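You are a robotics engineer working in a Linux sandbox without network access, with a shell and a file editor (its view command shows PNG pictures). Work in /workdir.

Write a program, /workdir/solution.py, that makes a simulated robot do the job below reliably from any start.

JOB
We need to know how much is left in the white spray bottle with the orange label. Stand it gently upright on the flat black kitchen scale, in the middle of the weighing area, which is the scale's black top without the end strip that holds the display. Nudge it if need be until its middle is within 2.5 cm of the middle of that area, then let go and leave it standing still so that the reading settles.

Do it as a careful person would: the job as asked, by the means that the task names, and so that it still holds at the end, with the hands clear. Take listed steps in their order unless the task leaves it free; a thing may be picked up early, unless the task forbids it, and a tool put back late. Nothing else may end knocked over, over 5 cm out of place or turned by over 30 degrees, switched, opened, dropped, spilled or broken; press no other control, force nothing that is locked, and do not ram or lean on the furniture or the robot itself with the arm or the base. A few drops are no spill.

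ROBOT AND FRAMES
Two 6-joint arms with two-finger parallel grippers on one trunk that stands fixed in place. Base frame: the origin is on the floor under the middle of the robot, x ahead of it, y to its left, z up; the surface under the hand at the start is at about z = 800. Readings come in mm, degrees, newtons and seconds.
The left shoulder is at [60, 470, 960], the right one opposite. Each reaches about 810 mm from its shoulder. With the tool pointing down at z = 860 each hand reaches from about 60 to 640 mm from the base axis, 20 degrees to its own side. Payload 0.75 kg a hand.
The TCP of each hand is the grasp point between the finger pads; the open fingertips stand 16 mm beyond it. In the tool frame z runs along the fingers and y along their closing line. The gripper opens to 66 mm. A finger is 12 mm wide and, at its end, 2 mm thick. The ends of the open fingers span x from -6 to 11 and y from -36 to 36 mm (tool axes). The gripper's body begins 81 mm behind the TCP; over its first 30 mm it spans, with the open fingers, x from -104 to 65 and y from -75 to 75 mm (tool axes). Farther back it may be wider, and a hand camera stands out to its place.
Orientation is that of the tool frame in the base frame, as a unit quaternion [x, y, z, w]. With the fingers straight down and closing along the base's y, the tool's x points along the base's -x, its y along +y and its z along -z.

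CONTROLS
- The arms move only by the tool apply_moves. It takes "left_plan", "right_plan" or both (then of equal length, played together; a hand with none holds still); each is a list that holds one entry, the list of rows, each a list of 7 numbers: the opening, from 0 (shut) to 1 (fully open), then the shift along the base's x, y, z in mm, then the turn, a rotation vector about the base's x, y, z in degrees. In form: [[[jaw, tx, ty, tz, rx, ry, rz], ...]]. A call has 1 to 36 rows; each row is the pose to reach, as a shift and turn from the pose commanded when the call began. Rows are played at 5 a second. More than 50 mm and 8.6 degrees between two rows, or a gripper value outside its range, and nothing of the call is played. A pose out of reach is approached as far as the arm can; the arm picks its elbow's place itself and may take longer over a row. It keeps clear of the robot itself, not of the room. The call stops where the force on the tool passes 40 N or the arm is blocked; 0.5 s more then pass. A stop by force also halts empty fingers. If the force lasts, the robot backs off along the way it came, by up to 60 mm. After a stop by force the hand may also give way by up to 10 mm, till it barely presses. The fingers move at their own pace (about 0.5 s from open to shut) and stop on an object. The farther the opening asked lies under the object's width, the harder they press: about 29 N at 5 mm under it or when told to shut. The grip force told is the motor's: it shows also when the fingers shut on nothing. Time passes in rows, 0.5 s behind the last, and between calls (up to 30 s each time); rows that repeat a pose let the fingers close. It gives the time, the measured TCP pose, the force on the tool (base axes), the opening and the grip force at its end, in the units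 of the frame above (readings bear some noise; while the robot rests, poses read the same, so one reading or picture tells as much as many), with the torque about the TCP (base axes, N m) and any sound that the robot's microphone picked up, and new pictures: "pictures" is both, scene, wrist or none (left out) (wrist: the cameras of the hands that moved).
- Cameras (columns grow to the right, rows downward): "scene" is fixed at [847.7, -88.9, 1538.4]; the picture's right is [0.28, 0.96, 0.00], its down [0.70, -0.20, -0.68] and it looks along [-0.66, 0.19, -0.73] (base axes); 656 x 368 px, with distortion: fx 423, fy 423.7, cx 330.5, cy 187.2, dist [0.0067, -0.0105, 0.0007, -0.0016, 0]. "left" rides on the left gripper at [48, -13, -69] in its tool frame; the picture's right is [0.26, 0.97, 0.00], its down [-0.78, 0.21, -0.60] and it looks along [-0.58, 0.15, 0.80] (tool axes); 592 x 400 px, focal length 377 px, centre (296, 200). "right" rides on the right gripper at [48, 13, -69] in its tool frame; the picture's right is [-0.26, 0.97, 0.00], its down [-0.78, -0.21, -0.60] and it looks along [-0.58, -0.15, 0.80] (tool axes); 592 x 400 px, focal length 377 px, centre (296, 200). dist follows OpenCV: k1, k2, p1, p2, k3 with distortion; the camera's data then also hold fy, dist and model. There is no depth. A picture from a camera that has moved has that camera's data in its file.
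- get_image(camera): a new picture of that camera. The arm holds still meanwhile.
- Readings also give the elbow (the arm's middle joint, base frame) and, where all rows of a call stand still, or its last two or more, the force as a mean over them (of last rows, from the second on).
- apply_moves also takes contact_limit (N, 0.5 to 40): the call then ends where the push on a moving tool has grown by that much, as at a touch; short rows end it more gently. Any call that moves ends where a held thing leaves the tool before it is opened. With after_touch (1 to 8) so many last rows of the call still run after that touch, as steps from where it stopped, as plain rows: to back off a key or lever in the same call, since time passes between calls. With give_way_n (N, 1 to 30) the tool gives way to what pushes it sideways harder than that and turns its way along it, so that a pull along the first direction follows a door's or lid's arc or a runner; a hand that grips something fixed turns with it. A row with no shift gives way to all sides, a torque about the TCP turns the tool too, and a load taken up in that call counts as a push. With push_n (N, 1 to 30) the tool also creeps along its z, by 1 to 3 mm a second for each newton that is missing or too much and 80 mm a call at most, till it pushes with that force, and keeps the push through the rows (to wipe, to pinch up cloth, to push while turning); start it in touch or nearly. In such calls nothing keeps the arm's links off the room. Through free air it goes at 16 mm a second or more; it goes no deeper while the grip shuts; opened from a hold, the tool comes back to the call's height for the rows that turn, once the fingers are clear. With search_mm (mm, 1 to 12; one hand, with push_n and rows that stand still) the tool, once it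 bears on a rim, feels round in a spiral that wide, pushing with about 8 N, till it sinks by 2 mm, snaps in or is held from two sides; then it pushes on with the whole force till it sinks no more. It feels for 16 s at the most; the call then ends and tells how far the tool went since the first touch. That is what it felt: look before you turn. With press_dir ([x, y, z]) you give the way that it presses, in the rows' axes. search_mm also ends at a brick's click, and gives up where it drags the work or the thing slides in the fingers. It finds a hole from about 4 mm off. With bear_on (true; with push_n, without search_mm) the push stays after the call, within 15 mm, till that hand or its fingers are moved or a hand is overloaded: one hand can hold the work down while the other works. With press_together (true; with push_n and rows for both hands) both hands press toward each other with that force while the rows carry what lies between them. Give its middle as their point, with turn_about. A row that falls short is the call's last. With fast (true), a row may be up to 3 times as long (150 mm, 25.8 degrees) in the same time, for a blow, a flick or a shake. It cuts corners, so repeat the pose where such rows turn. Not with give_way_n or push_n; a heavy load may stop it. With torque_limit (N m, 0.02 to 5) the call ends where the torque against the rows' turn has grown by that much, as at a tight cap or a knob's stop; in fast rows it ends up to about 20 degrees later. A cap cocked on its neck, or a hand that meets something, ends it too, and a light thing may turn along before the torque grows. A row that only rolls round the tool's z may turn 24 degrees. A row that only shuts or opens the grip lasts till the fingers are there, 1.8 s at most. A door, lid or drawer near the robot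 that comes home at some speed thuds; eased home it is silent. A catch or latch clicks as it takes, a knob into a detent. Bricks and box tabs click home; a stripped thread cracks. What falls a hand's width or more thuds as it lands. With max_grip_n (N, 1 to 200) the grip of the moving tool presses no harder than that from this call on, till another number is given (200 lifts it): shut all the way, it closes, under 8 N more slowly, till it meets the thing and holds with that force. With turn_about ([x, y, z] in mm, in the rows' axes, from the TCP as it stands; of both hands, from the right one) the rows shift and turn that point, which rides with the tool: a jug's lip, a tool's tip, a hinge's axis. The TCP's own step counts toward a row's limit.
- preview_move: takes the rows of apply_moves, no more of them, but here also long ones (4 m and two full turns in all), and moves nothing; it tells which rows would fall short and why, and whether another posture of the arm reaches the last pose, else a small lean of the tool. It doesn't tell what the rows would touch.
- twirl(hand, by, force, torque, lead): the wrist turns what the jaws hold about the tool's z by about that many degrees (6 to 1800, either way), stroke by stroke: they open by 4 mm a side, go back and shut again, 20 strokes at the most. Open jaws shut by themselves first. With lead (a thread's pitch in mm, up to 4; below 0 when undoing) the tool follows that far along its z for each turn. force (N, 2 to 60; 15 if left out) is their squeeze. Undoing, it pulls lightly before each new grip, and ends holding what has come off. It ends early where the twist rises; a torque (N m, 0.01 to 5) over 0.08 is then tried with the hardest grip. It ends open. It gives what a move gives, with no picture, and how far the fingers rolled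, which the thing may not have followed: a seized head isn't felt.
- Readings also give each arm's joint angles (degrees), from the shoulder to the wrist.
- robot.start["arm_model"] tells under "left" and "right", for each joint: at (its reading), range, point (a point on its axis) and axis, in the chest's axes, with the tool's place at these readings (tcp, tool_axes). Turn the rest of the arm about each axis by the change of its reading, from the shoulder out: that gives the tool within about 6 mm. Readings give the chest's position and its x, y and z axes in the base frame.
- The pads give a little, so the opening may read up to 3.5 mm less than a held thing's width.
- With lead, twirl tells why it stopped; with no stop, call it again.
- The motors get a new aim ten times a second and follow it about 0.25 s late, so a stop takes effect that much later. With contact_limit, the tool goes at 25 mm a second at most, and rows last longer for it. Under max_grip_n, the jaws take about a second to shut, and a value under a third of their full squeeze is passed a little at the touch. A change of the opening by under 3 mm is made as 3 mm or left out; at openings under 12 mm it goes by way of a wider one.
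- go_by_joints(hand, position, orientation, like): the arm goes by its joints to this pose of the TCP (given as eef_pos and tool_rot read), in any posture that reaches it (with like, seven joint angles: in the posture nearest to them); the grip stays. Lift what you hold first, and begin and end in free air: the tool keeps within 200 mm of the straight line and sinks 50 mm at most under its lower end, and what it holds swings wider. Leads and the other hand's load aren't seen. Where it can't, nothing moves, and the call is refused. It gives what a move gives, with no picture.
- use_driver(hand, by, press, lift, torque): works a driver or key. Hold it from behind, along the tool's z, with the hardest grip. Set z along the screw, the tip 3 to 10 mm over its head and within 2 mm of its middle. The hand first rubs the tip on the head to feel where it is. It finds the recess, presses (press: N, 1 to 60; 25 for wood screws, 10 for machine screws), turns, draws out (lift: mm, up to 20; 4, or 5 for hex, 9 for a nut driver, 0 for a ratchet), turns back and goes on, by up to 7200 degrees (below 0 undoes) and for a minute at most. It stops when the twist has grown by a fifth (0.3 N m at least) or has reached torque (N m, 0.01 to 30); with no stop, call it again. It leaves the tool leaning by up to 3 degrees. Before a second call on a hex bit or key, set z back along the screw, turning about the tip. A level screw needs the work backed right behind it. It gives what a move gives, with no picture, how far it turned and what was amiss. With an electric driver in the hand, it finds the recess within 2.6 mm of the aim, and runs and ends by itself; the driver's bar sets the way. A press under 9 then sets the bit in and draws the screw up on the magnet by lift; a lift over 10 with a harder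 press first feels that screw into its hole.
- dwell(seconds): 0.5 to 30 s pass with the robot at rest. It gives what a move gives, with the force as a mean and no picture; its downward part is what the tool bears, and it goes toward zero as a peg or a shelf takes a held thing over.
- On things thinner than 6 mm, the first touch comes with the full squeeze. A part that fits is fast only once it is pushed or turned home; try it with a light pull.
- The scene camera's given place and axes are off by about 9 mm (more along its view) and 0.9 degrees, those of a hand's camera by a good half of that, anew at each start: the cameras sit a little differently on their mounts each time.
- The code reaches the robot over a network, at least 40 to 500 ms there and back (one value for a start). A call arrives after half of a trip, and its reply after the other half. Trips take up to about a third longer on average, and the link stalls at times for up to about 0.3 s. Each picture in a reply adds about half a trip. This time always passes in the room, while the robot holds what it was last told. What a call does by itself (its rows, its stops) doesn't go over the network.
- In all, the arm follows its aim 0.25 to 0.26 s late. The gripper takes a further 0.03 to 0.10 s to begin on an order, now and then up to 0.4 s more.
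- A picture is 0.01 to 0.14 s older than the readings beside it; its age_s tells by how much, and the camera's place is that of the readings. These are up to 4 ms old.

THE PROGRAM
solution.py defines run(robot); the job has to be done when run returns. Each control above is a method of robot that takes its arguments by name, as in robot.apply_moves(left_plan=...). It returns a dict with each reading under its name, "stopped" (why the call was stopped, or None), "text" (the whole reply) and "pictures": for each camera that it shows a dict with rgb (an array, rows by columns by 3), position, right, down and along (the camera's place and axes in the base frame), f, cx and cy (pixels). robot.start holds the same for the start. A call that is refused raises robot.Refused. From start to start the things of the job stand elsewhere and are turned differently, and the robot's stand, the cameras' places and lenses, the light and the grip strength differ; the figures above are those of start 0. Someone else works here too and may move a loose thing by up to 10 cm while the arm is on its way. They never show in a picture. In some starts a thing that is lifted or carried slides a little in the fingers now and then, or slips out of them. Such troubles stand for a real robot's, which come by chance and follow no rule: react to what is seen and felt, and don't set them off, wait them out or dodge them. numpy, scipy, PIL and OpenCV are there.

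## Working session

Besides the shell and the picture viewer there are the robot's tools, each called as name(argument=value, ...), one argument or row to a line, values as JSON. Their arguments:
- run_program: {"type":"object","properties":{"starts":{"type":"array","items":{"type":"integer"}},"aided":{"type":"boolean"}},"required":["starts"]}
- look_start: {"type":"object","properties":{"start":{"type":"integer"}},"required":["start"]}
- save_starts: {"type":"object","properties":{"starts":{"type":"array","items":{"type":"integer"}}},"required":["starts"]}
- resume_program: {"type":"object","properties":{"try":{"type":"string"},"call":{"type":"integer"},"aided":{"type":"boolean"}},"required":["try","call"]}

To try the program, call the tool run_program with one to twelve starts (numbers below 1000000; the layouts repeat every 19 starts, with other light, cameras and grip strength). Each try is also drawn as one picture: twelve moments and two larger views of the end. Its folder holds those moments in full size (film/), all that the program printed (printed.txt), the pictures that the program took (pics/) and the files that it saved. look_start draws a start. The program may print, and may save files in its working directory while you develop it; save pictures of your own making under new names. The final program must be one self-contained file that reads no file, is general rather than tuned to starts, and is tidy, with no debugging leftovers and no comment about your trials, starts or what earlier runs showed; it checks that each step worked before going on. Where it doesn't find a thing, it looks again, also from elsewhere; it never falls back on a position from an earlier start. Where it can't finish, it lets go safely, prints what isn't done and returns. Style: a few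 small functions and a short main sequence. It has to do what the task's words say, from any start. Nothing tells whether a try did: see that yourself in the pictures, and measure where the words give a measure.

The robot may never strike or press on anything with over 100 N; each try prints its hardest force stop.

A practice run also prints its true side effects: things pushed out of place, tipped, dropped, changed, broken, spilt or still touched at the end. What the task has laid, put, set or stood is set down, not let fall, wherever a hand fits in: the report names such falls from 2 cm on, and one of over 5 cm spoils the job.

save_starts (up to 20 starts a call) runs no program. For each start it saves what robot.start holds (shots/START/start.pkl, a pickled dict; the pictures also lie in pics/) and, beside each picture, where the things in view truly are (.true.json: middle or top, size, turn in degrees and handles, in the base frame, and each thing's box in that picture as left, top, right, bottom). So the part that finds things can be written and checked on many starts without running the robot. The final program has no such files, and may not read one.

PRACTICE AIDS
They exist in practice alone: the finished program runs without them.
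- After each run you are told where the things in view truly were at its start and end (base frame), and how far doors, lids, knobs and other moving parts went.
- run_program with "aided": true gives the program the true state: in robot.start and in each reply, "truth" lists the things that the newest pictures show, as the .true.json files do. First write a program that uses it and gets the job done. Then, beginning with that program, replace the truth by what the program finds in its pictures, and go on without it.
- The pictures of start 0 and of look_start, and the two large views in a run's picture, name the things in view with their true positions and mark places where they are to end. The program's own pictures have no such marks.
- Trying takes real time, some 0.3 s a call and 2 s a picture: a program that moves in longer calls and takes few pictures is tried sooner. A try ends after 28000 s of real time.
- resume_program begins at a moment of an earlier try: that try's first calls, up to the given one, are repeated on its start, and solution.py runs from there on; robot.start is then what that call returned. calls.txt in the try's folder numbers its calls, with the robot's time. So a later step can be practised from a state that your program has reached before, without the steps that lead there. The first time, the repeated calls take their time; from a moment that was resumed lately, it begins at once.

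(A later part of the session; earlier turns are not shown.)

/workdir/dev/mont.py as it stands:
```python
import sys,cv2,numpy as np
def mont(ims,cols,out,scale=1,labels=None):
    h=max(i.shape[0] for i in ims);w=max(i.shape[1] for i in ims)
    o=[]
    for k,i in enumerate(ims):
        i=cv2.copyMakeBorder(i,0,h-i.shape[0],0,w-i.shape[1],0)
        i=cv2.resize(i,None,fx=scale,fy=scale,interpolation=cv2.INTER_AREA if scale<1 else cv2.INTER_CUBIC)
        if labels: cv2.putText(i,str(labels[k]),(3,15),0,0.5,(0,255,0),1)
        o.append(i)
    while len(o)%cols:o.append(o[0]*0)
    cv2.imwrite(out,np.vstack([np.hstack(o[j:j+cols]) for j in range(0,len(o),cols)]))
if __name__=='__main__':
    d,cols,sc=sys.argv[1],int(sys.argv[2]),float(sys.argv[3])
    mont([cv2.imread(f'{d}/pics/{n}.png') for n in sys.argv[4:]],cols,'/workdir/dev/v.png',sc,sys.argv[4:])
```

View /workdir/runs/007_start1/film.png

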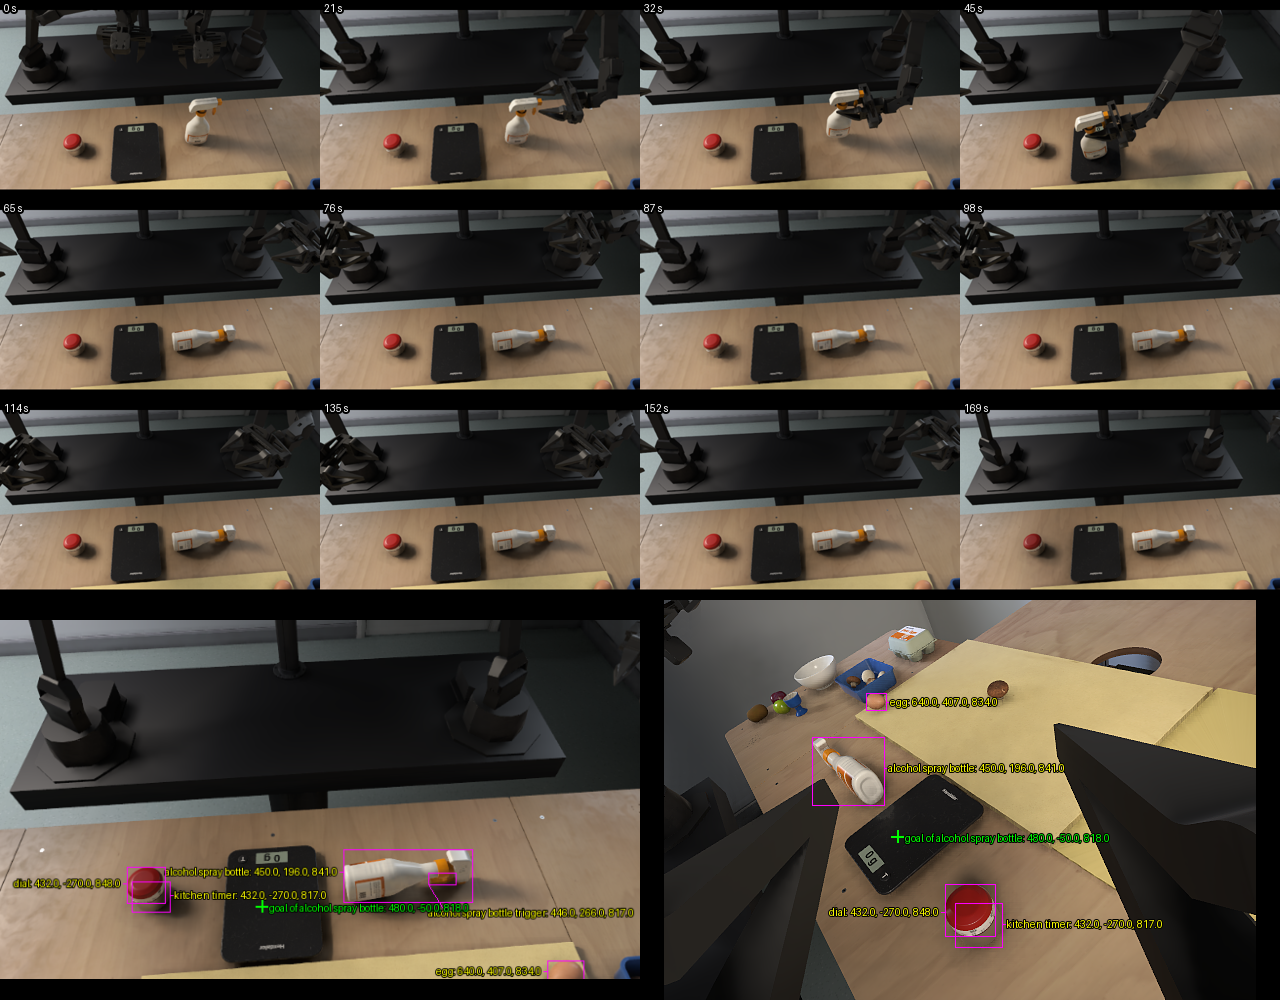

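```bash
cd /workdir && cat dev/sol.py
```

```text
"""Stand the spray bottle in the middle of the kitchen scale's weighing area.

One hand carries the bottle by its neck, low over the table, while the other
hand's camera and the scene camera watch. Bottle and scale are found by fitting
their outlines to the pictures together with the cameras' own errors, so that
the bottle is steered by where it is seen against the scale. Units: mm, degrees.
"""
from collections import namedtuple

import cv2
import numpy as np
from scipy.spatial.transform import Rotation

UP = np.array([0.0, 0.0, 1.0])
TABLE_Z = 800.0
SCALE_HEIGHT = 18.0
REACH = 780.0  # from the shoulder, with a level tool
GRIP_PITCH = 5.0  # keeps the hand's camera clear of the spray head
GRIP_HEIGHT = 147.0  # the neck, under the collar
GRIP_LIMIT = 200.0  # any higher, the fingers are about to lose the head
CLEARANCE = 22.0  # of the carried bottle's foot over the scale's top
TOLERANCE = 18.0  # the 25 mm asked for, less a margin for measuring
MIN_QUALITY = 0.38  # of an outline's fit, to count as seen


class Trouble(Exception):
    """A step did not work."""


# ---------------------------------------------------------------- geometry

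def turn(twist):
    return Rotation.from_rotvec(twist, degrees=True).as_matrix()


def wrap(angle):
    return (angle + 180) % 360 - 180


def bearing(vector):
    return np.degrees(np.arctan2(vector[1], vector[0]))


def length(vector):
    return np.linalg.norm(vector, axis=-1)


def limited(vector, most):
    return vector * most / max(length(vector), most)


class Body:
    """A pose made of a guess and a correction to it (shift, twist) of known spread."""

    def __init__(self, position, axes, spread):
        self.guess = position, axes
        self.spread = np.array(spread, float)
        self.correct(np.zeros(6))

    def correct(self, correction):
        self.correction = correction
        self.position = self.guess[0] + correction[:3]
        self.axes = turn(correction[3:]) @ self.guess[1]

    def to_base(self, points):
        return points @ self.axes.T + self.position

    def to_own(self, points):
        return (points - self.position) @ self.axes


# ---------------------------------------------------------------- shapes

def oval(z, a, b, squareness=2.0, angles=range(0, 360, 15)):
    """Points on a level oval with the half axes a and b."""
    c, s = np.cos(np.radians(angles)), np.sin(np.radians(angles))
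    r = (abs(c) ** squareness + abs(s) ** squareness) ** (-1 / squareness)
    return np.column_stack([a * r * c, b * r * s, np.full(len(r), z)])


def loft(*ovals):
    return np.vstack([oval(*sizes) for sizes in ovals])


def slab(width, *profile):
    """A side profile of (x, z) corners with a width along y."""
    return np.array([(x, y, z) for x, z in profile for y in (-width / 2, width / 2)])


def plate(x, half_x, half_y, radius, thickness):
    """A level plate with round corners whose top is centred on (x, 0, 0)."""
    arcs = oval(0, radius, radius, angles=range(5, 360, 10))
    top = arcs + np.sign(arcs) * (half_x - radius, half_y - radius, 0) + (x, 0, 0)
    return np.vstack([top, top - thickness * UP])


OUTSIDE, WHITE, BLACK, ORANGE, DISPLAY = range(5)

# Weights for the step in (warmth, brightness) from the second colour into the first.
CONTRAST = np.zeros((5, 5, 2), np.float32)
CONTRAST[WHITE, OUTSIDE] = -14, 3
CONTRAST[BLACK, OUTSIDE] = -16, -2
CONTRAST[ORANGE, [OUTSIDE, WHITE]] = 10, 0
CONTRAST[DISPLAY, BLACK] = 0, 4
CONTRAST = CONTRAST - CONTRAST.transpose(1, 0, 2)

# parts: convex pieces as (colour, corners); z: the origin's height when on the table;
# step, turn_step: how finely the thing has to be searched for.
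Shape = namedtuple("Shape", "name parts z step turn_step")

# The origin is the middle of the foot; x points toward the nozzle.
BOTTLE = Shape("bottle", [
    (WHITE, loft((0, 37, 25, 2.8), (3, 43, 26, 2.8), (76, 43, 26, 2.8),
                 (88, 38, 25, 2.5), (133, 17, 15))),  # body
    (WHITE, loft((133, 14, 14), (161, 14, 14))),  # neck
    (ORANGE, loft((161, 16.5, 16.5), (180, 16.5, 16.5))),  # collar
    (ORANGE, loft((180, 10.5, 10.5), (191, 10.5, 10.5))),  # stem
    (WHITE, slab(24, (-22, 191), (10, 191), (44, 203), (44, 225), (-22, 221))),  # head
    (WHITE, slab(24, (-22, 191), (-22, 221), (-32, 217), (-41, 184), (-37, 180))),
    (ORANGE, slab(16, (44, 205), (58, 205), (58, 221), (44, 221))),  # nozzle
    (ORANGE, slab(13, (31, 198), (40, 200), (47, 173), (40, 175))),  # trigger
    (ORANGE, slab(13, (47, 173), (40, 175), (40, 154), (45, 154))),
    *[(ORANGE, loft((10, 43, 26, 2.8, (a, a + 24)), (70, 43, 26, 2.8, (a, a + 24))))
      for a in range(30, 150, 24)],  # label
], TABLE_Z, 7, 30)
BOTTLE_MIDDLE = np.array([4.0, 0.0, 112.0])

# The origin is the middle of the weighing area; x points away from the display.
SCALE = Shape("scale", [
    (BLACK, plate(-18, 110, 85, 17, 5)),
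    (DISPLAY, plate(-104, 12.5, 31, 1, 0)),
], TABLE_Z + SCALE_HEIGHT, 11, 15)

# How far a pose may lie from its guess: shift along and twist about x, y, z.
FLAT = (100, 100, 2, 0.3, 0.3, 30)
STANDING = (100, 100, 8, 1, 1, 30)
HANGING = (100, 100, 30, 8, 8, 30)


# ---------------------------------------------------------------- vision

Match = namedtuple("Match", "quality view body points edges weights")


class View(Body):
    """A picture, as warmth and brightness, with the pose of the camera that took it."""

    def __init__(self, camera, picture):
        axes = np.column_stack([picture[key] for key in ("right", "down", "along")])
        shift, twist = (8, 0.7) if camera == "scene" else (6, 3)
        super().__init__(np.array(picture["position"]), axes, [shift] * 3 + [twist] * 3)
        self.focal = np.array([picture["f"], picture.get("fy", picture["f"])])
        self.centre = np.array([picture["cx"], picture["cy"]])
        self.k1, self.k2 = picture.get("dist", (0, 0))[:2]
        red, _, blue = cv2.split(cv2.GaussianBlur(np.float32(picture["rgb"]), (0, 0), 0.6))
        self.image = cv2.merge([(red - blue) / (red + blue + 20), np.log(blue + 20)])

    def project(self, points):
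        own = self.to_own(points)
        flat = own[..., :2] / np.maximum(own[..., 2:], 10)
        r2 = np.minimum(flat[..., :1] ** 2 + flat[..., 1:] ** 2, 1.5)
        return flat * (1 + self.k1 * r2 + self.k2 * r2 ** 2) * self.focal + self.centre

    def pixels_per_mm(self, points):
        return self.focal[0] / max(self.to_own(points)[:, 2].mean(), 100)

    def shows(self, pixels):
        rows, columns = self.image.shape[:2]
        u, v = pixels[..., 0], pixels[..., 1]
        return (u > 0) & (v > 0) & (u < columns - 1) & (v < rows - 1)


def sample(image, pixels, mode=cv2.INTER_LINEAR):
    return cv2.remap(image, np.float32(pixels), None, mode, borderMode=cv2.BORDER_REPLICATE)


def paint(view, shape, body):
    """Paint the parts' numbers from back to front; also give the two ends of each side drawn."""
    order = sorted(enumerate(shape.parts, 1), key=lambda part: (
        part[1][0] == DISPLAY, -length(body.to_base(part[1][1].mean(0)) - view.position)))
    canvas, sides = np.zeros(view.image.shape[:2], np.uint8), []
    for number, (_, corners) in order:
        pixels = np.float32(view.project(body.to_base(corners)))
        hull = cv2.convexHull(pixels, returnPoints=False)[:, 0]
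        cv2.fillConvexPoly(canvas, np.int32(pixels[hull] * 8), number, shift=3)
        ends = np.column_stack([corners[hull], pixels[hull], np.full(len(hull), number)])
        sides.append([ends, np.roll(ends, -1, 0)])
    return canvas, *np.concatenate(sides, 1)


class Outline:
    """Points along the colour edges that a camera would see of a shape in a given pose."""

    def __init__(self, view, shape, body, count):
        canvas, starts, ends = paint(view, shape, body)
        sides = ends - starts
        run = np.r_[0, np.cumsum(length(sides[:, 3:5]) + 1e-6)]
        at = np.interp(np.arange(count) * run[-1] / count, run, np.arange(len(run)))
        k = at.astype(int)
        spots = starts[k] + sides[k] * (at - k)[:, None]
        normals = sides[k][:, [4, 3]] * (1, -1) / np.diff(run)[k, None]
        pixels = view.project(body.to_base(spots[:, :3]))
        inner, outer = sample(canvas, [pixels - normals, pixels + 2 * normals], cv2.INTER_NEAREST)
        colours = np.array([OUTSIDE] + [colour for colour, _ in shape.parts])
        contrast = CONTRAST[colours[inner], colours[outer]]
        keep = (inner == spots[:, 5]) & contrast.any(1) & view.shows(pixels)
        self.points, self.normals, self.contrast = spots[keep, :3], normals[keep], contrast[keep]
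        self.marks = np.maximum(colours[inner], colours[outer])[keep] >= ORANGE
        self.view, self.share = view, view.shows(pixels).mean()
        self.usable = self.share > 0.3 and 3 < self.marks.sum() < keep.sum() - 3

    def evidence(self, image, pixels, gap):
        """From -1 to 1: how clearly the expected edges lie at these pixels."""
        across = gap * self.normals
        step = (sample(image, pixels - across) - sample(image, pixels + across)) * self.contrast
        step = step[..., 0] + step[..., 1]
        return step / (1 + abs(step)) * self.view.shows(pixels)

    def quality(self, evidence):
        """The silhouette and the marks (orange parts, display) both have to show."""
        both = 0.6 * evidence[..., ~self.marks].mean(-1) + 0.4 * evidence[..., self.marks].mean(-1)
        return both * np.sqrt(self.share)


def adjust(matches):
    """One least-squares step that moves things and cameras so that outlines meet their edges."""
    bodies = list(dict.fromkeys(body for m in matches for body in (m.view, m.body)))

    def misfit(x):
        for body, correction in zip(bodies, x.reshape(-1, 6)):
            body.correct(correction * body.spread)
        misses = [(m.view.project(m.body.to_base(m.points)) - m.edges) * m.weights for m in matches]
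        return np.r_[x, np.vstack(misses).sum(1)]

    x = np.concatenate([body.correction / body.spread for body in bodies])
    now = misfit(x)
    slope = np.column_stack([(misfit(x + step) - now) / 1e-3 for step in 1e-3 * np.eye(len(x))])
    misfit(x - np.linalg.solve(slope.T @ slope, slope.T @ now))


def refine(view, shape, body):
    """Pull an outline onto the nearest fitting edges, reaching less far each time."""
    view.correct(np.zeros(6))
    for reach_mm in (12, 9, 7, 5, 4, 3, 2, 2, 1.5, 1, 1):
        outline = Outline(view, shape, body, 600)
        if not outline.usable:
            return None
        points, normals = body.to_base(outline.points), outline.normals
        pixels = view.project(points)
        reach = max(reach_mm * view.pixels_per_mm(points), 1.2)
        offsets = np.linspace(-2.5, 2.5, 25)[:, None] * reach
        found = outline.evidence(view.image, pixels + offsets[..., None] * normals, max(reach / 4, 1.2))
        odds = np.exp(8 * found - (offsets / reach) ** 2 / 2)
        odds /= odds.sum(0)
        offset = (odds * offsets).sum(0)
        doubt = np.sqrt(4 * (odds * (offsets - offset) ** 2).sum(0) + offset ** 2 + 1.2)
        weight = np.maximum((odds * found).sum(0), 0) / doubt
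        match = Match(outline.quality(found[len(found) // 2]), view, body, outline.points,
                      pixels + offset[:, None] * normals, weight[:, None] * normals)
        adjust([match])
    return match


def search(view, shape, guesses, radius):
    """Slide each guess about on the level and refine the best ones. None if nothing fits."""
    view.correct(np.zeros(6))
    steps = np.arange(-radius, radius + 1, shape.step)
    grid = np.array([(x, y, 0) for x in steps for y in steps])
    ranked, blurred = [], {}
    for guess in guesses:
        outline = Outline(view, shape, guess, 160)
        if outline.usable:
            points = guess.to_base(outline.points)
            cell = max(round(shape.step * view.pixels_per_mm(points)), 2)
            if cell not in blurred:
                blurred[cell] = cv2.GaussianBlur(view.image, (0, 0), 0.35 * cell)
            pixels = view.project(points + grid[:, None])
            score = outline.quality(outline.evidence(blurred[cell], pixels, 0.6 * cell))
            best = Body(guess.position + grid[score.argmax()], guess.axes, guess.spread)
            ranked.append((score.max(), best))
    ranked.sort(key=lambda entry: -entry[0])
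    matches = [refine(view, shape, body) for _, body in ranked[:10]]
    return best_of([match for match in matches if match and match.quality > MIN_QUALITY])


def best_of(matches):
    return max(filter(None, matches), key=lambda match: match.quality, default=None)


def find_anywhere(views, shape, spread):
    guesses = [Body(np.array([x, y, shape.z]), turn(heading * UP), spread)
               for x in (250, 400, 550) for y in range(-450, 451, 150)
               for heading in range(0, 360, shape.turn_step)]
    match = best_of(search(view, shape, guesses, 77) for view in views)
    return match and match.body


def find_near(views, shape, last, spread):
    """Matches near the last known pose that agree with each other; they share one body."""
    guesses = [Body(last.position, turn(k * shape.turn_step / 2 * UP) @ last.axes, spread)
               for k in (-1, 0, 1)]
    matches = [match for view in views if (match := search(view, shape, guesses, 56))]
    body = matches and best_of(matches).body
    return [match._replace(body=body) for match in matches
            if length(match.body.position - body.position) < 70
            and match.body.axes[:, 0] @ body.axes[:, 0] > 0.95]


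def fuse(matches):
    for _ in range(3):
        adjust(matches)


def look(robot, *cameras):
    return [View(name, robot.get_image(camera=name)["pictures"][name]) for name in cameras]


Sight = namedtuple("Sight", "bottle scale together")


def locate(views, bottle, scale, spread):
    """Both things from the same pictures; together tells that one picture shows them both."""
    found = []
    for shape, last, its_spread in ((BOTTLE, bottle, spread), (SCALE, scale, FLAT)):
        matches = last and find_near(views, shape, last, its_spread)
        if not matches and (last := find_anywhere(views, shape, its_spread)):
            matches = find_near(views, shape, last, its_spread)
        if not matches:
            raise Trouble(f"the {shape.name} is not to be seen")
        found.append(matches)
    fuse(found[0] + found[1])
    together = any(a.view is b.view for a in found[0] for b in found[1])
    return Sight(found[0][0].body, found[1][0].body, together)


def measure(sight):
    """The bottle's level way to the goal, its foot's height over the scale, the twist to upright."""
    bottle, scale = sight.bottle, sight.scale
    way = (scale.position - bottle.to_base(BOTTLE_MIDDLE)) * (1, 1, 0)
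    height = bottle.to_base(oval(0, 38, 22))[:, 2].min() - scale.position[2]
    return way, height, np.degrees(np.cross(bottle.axes[:, 2], scale.axes[:, 2]))


# ---------------------------------------------------------------- arms

def tool_axes(heading, pitch):
    """Fingers along the heading and pitched down, closing level, with the camera on top."""
    return Rotation.from_euler("ZYZ", [heading, 90 + pitch, 180], degrees=True).as_matrix()


class Arm:
    """One arm, whose readings are corrected by what its camera has last shown."""

    def __init__(self, robot, name):
        self.robot, self.name, self.reply, self.jaw = robot, name, robot.start, 1.0
        self.side = 1 if name == "left" else -1
        self.shoulder = np.add(robot.start["chest position"], robot.start["arm_model"][name]["point"][1])
        self.sight_line = np.array([-0.58, 0.15 * self.side, 0.80])  # the camera's, in tool axes
        self.shift_error, self.turn_error = np.zeros(3), np.eye(3)

    def read(self, key):
        return np.array(self.reply[f"{self.name}_{key}"])

    @property
    def position(self):
        return self.read("eef_pos") + self.shift_error

    @property
    def axes(self):
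        return self.turn_error @ Rotation.from_quat(self.read("tool_rot")).as_matrix()

    def calibrate(self, view):
        self.turn_error = turn(view.correction[3:])
        lever = self.read("eef_pos") - view.guess[0]
        self.shift_error = view.correction[:3] + self.turn_error @ lever - lever

    def shift(self, offset, twist=np.zeros(3), step=20):
        count = int(np.clip(np.ceil(max(length(offset) / step, length(twist) / 6)), 1, 35))
        rows = [[self.jaw, *share * offset, *share * twist]
                for share in np.r_[1:count + 1, count] / count]
        self.reply = self.robot.apply_moves(**{f"{self.name}_plan": [rows]})

    def move(self, position, axes, step=20):
        """Go straight to a pose, then make up what the soft joints fell short by."""
        self.shift(position - self.position,
                   Rotation.from_matrix(axes @ self.axes.T).as_rotvec(degrees=True), step)
        for _ in range(3):
            if self.reply["stopped"] or length(position - self.position) < 3:
                break
            self.shift(limited(position - self.position, 25), step=step)
        if self.reply["stopped"]:
            raise Trouble(f"the {self.name} arm was stopped: {self.reply['stopped']}")

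    def swing(self, position, axes):
        """Go by the joints to a pose high over the table, with the wrist bent to one side."""
        bend = -self.side * np.sign(wrap(bearing(axes[:, 2]) - bearing(position - self.shoulder)))
        self.reply = self.robot.go_by_joints(
            hand=self.name, position=position.tolist(),
            orientation=Rotation.from_matrix(axes).as_quat().tolist(),
            like=[0, 0, 0, 110, 70 * bend, 100, 70 * bend])

    def set_jaw(self, *openings):
        for self.jaw in openings:
            self.shift(np.zeros(3))

    def holding(self):
        return self.jaw == 0 and 15 < self.read("opening") < 40

    def facing(self, target, heading, pitch, distance):
        """The pose that points the camera at a target, with the TCP so far from it."""
        axes = tool_axes(heading, pitch)
        return target - distance * axes @ self.sight_line, axes

    def heading_at(self, point, wanted, least, most):
        """The heading nearest to the wanted one that bends the wrist sideways within limits."""
        straight = bearing(point - self.shoulder)
        bend = wrap(wanted - straight)
        return straight + np.copysign(np.clip(abs(bend), least, most), bend)


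# ---------------------------------------------------------------- steps

def rise(arm):
    """Go straight up from the start, tipping the fingers outward to gain the reach for it."""
    outward = limited(np.cross(arm.position - arm.shoulder, UP), 30)
    arm.shift(max(1160 - arm.position[2], 0) * UP, outward)


def watch(arm, point, bend=30):
    """Point a free hand's camera at a place on the table, from high enough to clear the bottle."""
    heading = bearing(point - arm.shoulder) - bend * arm.side
    arm.swing(*arm.facing(np.r_[point[:2], TABLE_Z + 190], heading, 5, 340))


def survey(robot, arms):
    """Find both things with all cameras, from other viewpoints if need be."""
    for x, y, bend in ((400, 80, 30), (480, -20, 20), (300, 0, 25), (520, 250, 25)):
        for arm in arms:
            watch(arm, np.array([x, y * arm.side, TABLE_Z]), bend)
        try:
            return locate(look(robot, "scene", "left", "right"), None, None, STANDING)
        except Trouble as trouble:
            print(f"Looking again: {trouble}.")
    raise Trouble("a standing bottle and the scale were not both found")


def choose_hands(arms, sight):
    """The carrier, on the bottle's side of the scale if that arm reaches, and the watcher."""
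    side = np.sign(sight.bottle.position[1] - sight.scale.position[1])
    for carrier, watcher in sorted((arms, arms[::-1]), key=lambda pair: pair[0].side != side):
        if all(length((body.position - carrier.shoulder)[:2]) < REACH for body in sight[:2]):
            return carrier, watcher
    raise Trouble("neither arm reaches both the bottle and the scale")


def head_heading(arm, bottle, most_bend):
    """The heading along the spray head, on which the fingers pass either side of the trigger."""
    along = bottle.axes[:, 0] * np.sign(bottle.axes[:, 0] @ (bottle.position - arm.shoulder))
    return arm.heading_at(bottle.position, bearing(along), 15, most_bend)


def approach(robot, arm, bottle):
    """Close in on the bottle, looking again at each stage. Returns its pose."""
    for distance, pitch, most_bend, most_change in ((260, 25, 45, 90), (140, GRIP_PITCH, 90, 30),
                                                    (80, GRIP_PITCH, 90, 12)):
        collar = bottle.to_base(170 * UP)
        pose = arm.facing(collar, head_heading(arm, bottle, most_bend), pitch, distance)
        (arm.move if pitch == GRIP_PITCH else arm.swing)(*pose)
        matches = find_near(look(robot, arm.name), BOTTLE, bottle, STANDING)
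        if matches:
            fuse(matches)
            bottle = matches[0].body
        if not matches or length(bottle.to_base(170 * UP) - collar) > most_change:
            raise Trouble("the bottle is not where it was seen before")
        arm.calibrate(matches[0].view)
    return bottle


def grasp(arm, bottle):
    axes = tool_axes(head_heading(arm, bottle, 90), GRIP_PITCH)
    arm.move(bottle.to_base(GRIP_HEIGHT * UP) - 2 * axes[:, 2], axes, step=10)
    arm.set_jaw(0.75, 0.55, 0)
    if not arm.holding():
        raise Trouble("the fingers missed the bottle's neck")


def carry(robot, arm, watcher, sight):
    """Lift the bottle and bring it upright over the goal in short hops, looking after each."""
    offset, twist = (CLEARANCE - measure(sight)[1]) * UP, np.zeros(3)
    for hop in range(16):
        before = arm.position
        arm.move(before + offset, turn(twist) @ arm.axes, step=12)
        if not arm.holding():
            raise Trouble("the bottle slipped out of the fingers")
        expected = Body(arm.position + turn(twist) @ (sight.bottle.position - before),
                        turn(twist) @ sight.bottle.axes, HANGING)
        sight = locate(look(robot, watcher.name, "scene"), expected, sight.scale, HANGING)
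        way, height, upright = measure(sight)
        if sight.bottle.to_own(arm.position)[2] > GRIP_LIMIT and length(way) > 160:
            raise Trouble("the bottle slid too far in the fingers")
        if sight.together and length(way) < 5 + hop / 2 and length(upright) < 1 + hop / 8:
            return sight
        offset, twist = np.clip(CLEARANCE - height, -10, 45) * UP, limited(upright, 8)
        if height > CLEARANCE / 2 or length(way) < 40 and height > 4:
            heading = bearing(arm.axes[:, 2])
            final = arm.heading_at(sight.scale.position, heading, 20, 25)
            twist = twist + wrap(final - heading) * min(1, 100 / length(way)) * UP
            lever = arm.position[2] - sight.bottle.to_base(BOTTLE_MIDDLE)[2]
            offset = offset + limited(way, 70) + np.cross(np.radians(twist), lever * UP)
    raise Trouble("the bottle did not come to hang over the middle of the scale")


def lower(arm, free_height=0):
    """Go down gently till the bottle stands: the hand stops following and is pushed back."""
    arm.shift(-max(free_height - 4, 1) * UP, step=5)
    stalls = 0
    for _ in range(30):
        before = arm.position[2]
        arm.shift(-4 * UP, step=2)
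        stalls = stalls + 1 if before - arm.position[2] < 1.2 and arm.read("force")[2] > 2 else 0
        if stalls == 2 or not arm.holding():
            return
    raise Trouble("nothing took the bottle's weight")


def withdraw(arm):
    """Open slowly, back out the way the hand came, and rise."""
    if arm.jaw < 1:
        arm.set_jaw(min(arm.read("opening") / 66 + 0.1, 1), 1)
    arm.shift(-140 * arm.axes @ arm.sight_line, step=12)
    arm.shift(max(TABLE_Z + 380 - arm.position[2], 0) * UP, -20 * arm.axes[:, 1])


def place(robot, carrier, watcher, sight):
    """Move the bottle onto the scale. Whatever happens, it is set down and let go."""
    watch(watcher, sight.scale.position)
    height = 0
    try:
        bottle = approach(robot, carrier, sight.bottle)
        grasp(carrier, bottle)
        sight = carry(robot, carrier, watcher, sight._replace(bottle=bottle))
        height = measure(sight)[1]
    finally:
        if carrier.holding():
            lower(carrier, height)
        withdraw(carrier)
    return sight._replace(bottle=Body(sight.scale.position, sight.bottle.axes, HANGING))


def check(robot, sight):
    """Let the reading settle, then make sure that the bottle stands in the middle."""
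    robot.dwell(seconds=2)
    sight = locate(look(robot, "scene", "left", "right"), sight.bottle, sight.scale, HANGING)
    way, height, upright = measure(sight)
    if not sight.together or abs(height) > 10 or length(upright) > 6:
        raise Trouble("the bottle is not seen standing on the scale")
    if length(way) > TOLERANCE:
        raise Trouble(f"the bottle stands {length(way):.0f} mm from the middle")
    print(f"Done: the bottle stands {length(way):.0f} mm from the middle of the weighing area.")


def run(robot):
    arms = Arm(robot, "left"), Arm(robot, "right")
    for arm in arms:
        rise(arm)
    for _ in range(6):
        try:
            sight = survey(robot, arms)
            carrier, watcher = choose_hands(arms, sight)
            sight = place(robot, carrier, watcher, sight)
            check(robot, sight)
            return
        except (Trouble, robot.Refused) as trouble:
            print(f"Setback: {trouble}.")
    print("Not done: the bottle is not standing in the middle of the scale.")
```

```bash
cd /workdir && cat dev/wrap.py; ls runs | tail -20; cat dev/show.py dev/summ.py
```

```text
# ======== development logging ========
import pickle, time as _time
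_run, _locate, _find_near = run, locate, find_near
_LOG, _T, _OUT = [], {}, []
def _p(*a):
    _OUT.append(' '.join(str(np.round(x, 1).tolist()).replace(',', '') if isinstance(x, (np.ndarray, list, float)) else str(x) for x in a))
def _tag():
    import inspect
    names = [f.function for f in inspect.stack(0)]
    return next((n for n in names if n in ('rise', 'survey', 'approach', 'grasp', 'carry', 'lower', 'withdraw', 'check', 'place')), '?')
class _Spy:
    def __init__(s, r):
        s.r, s.start, s.Refused, s.now = r, r.start, r.Refused, r.start
        s.note('start', r.start, 'left')
    def note(s, tag, n, hand):
        for t in n.get('truth') or []: _T[t['name']] = t
        s.now = {**s.now, 'pictures': {}, **n}
        _LOG.append((tag, s.now, dict(_T)))
        if hand:
            t = _T.get('alcohol spray bottle')
            _p(tag, hand[0], n['time_s'], n[hand + '_eef_pos'], 'F', n[hand + '_force'], 'o', n[hand + '_opening'], np.round(n[hand + '_joint angles']).astype(int), n['stopped'] or '',
               *(['B', np.int32(t['centre']), t['yaw'], t['tilt'], t['foot_top_z'][0]] if t else []))
            for l in n['text'].split('\n'):
                if not l.startswith(('time_s', 'left_', 'right_', 'chest')) and 'joints allow' not in l: _p('     >>', l)
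    def __getattr__(s, k):
        def f(**kw):
            n = getattr(s.r, k)(**kw)
            s.note(_tag(), n, None if k == 'get_image' else kw.get('hand') or ('right' if 'right_plan' in kw else 'left'))
            return n
        return f
def find_near(views, shape, last, spread):
    m = _find_near(views, shape, last, spread)
    _p('   near', shape.name, *[f'{views.index(x.view)}:{x.quality:.2f}' for x in m], *([m[0].body.position, float(bearing(m[0].body.axes[:, 0]))] if m else []))
    return m
def locate(*a, **k):
    s = _locate(*a, **k)
    w, h, u = measure(s)
    o = []
    if _T:
        b, c = _T['alcohol spray bottle'], _T['kitchen scale']
        hb, hs = np.radians(b['yaw'] + 180), np.radians(c['yaw'] + 90)
        tw = np.array(c['centre'][:2]) + 18 * np.array([np.cos(hs), np.sin(hs)]) - b['centre'][:2] + 4 * np.array([np.cos(hb), np.sin(hb)])
        o = ['ERR', w[:2] - tw, float(h - b['foot_top_z'][0] + 818), float(length(u) - b['tilt'])]
    _p('   SEEN', _tag(), w[:2], float(h), u[:2], s.together, *o)
    return s
def run(robot):
    try: _run(_Spy(robot))
    finally:
        pickle.dump(_LOG, open('log.pkl', 'wb')); open('long.txt', 'w').write('\n'.join(_OUT) + '\n')
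003_start0
004_start0
004_start1
004_start2
005_start12
006_start1
006_start10
006_start13
006_start17
006_start2
006_start3
006_start4
006_start5
006_start6
006_start7
006_start8
006_start9
007_start1
007_start36
007_start5
import sys,pickle
from mont import mont
L=pickle.load(open(sys.argv[1]+'/log.pkl','rb'))
ims=[];lab=[]
for tag,n,T in L:
    if len(sys.argv)>2 and tag not in sys.argv[2:]: continue
    if tag=='start': continue
    for c,p in (n.get('pictures') or {}).items(): ims.append(p['rgb'][:,:,::-1].copy());lab.append(f'{tag} {c}')
mont(ims,4,'/workdir/dev/v.png',.6,lab)
import sys,pickle,glob,numpy as np
for d in sorted(glob.glob(f'/workdir/runs/{sys.argv[1]}_*'),key=lambda s:int(s.split('start')[1])):
    L=pickle.load(open(d+'/log.pkl','rb'))
    o=[];last=None
    for tag,n,T in L:
        b=T['alcohol spray bottle'];s=T['kitchen scale']
        cur=np.r_[b['centre'][:2],b['yaw'],s['centre'][:2],s['yaw']]
        if last is not None and tag not in('lift','carry','down','hover','lifted') and abs(cur-last).max()>12: o.append(f'[MOVED at {tag} {n["time_s"]}: {cur-last}]')
        last=cur
        if tag in('held','lift','carry') or tag=='open':
            o.append(f"{tag[0]}:{n['left_eef_pos'][2]-b['foot_top_z'][0]:.0f}/{n['left_opening']:.0f}/t{b['tilt']}")
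        if n['stopped']: o.append('STOP '+n['stopped'][:60])
    print(d.split('start')[1],*o,'END',np.array(b['centre'][:2])-T['kitchen scale pan']['top'][:2],b['tilt'])
```

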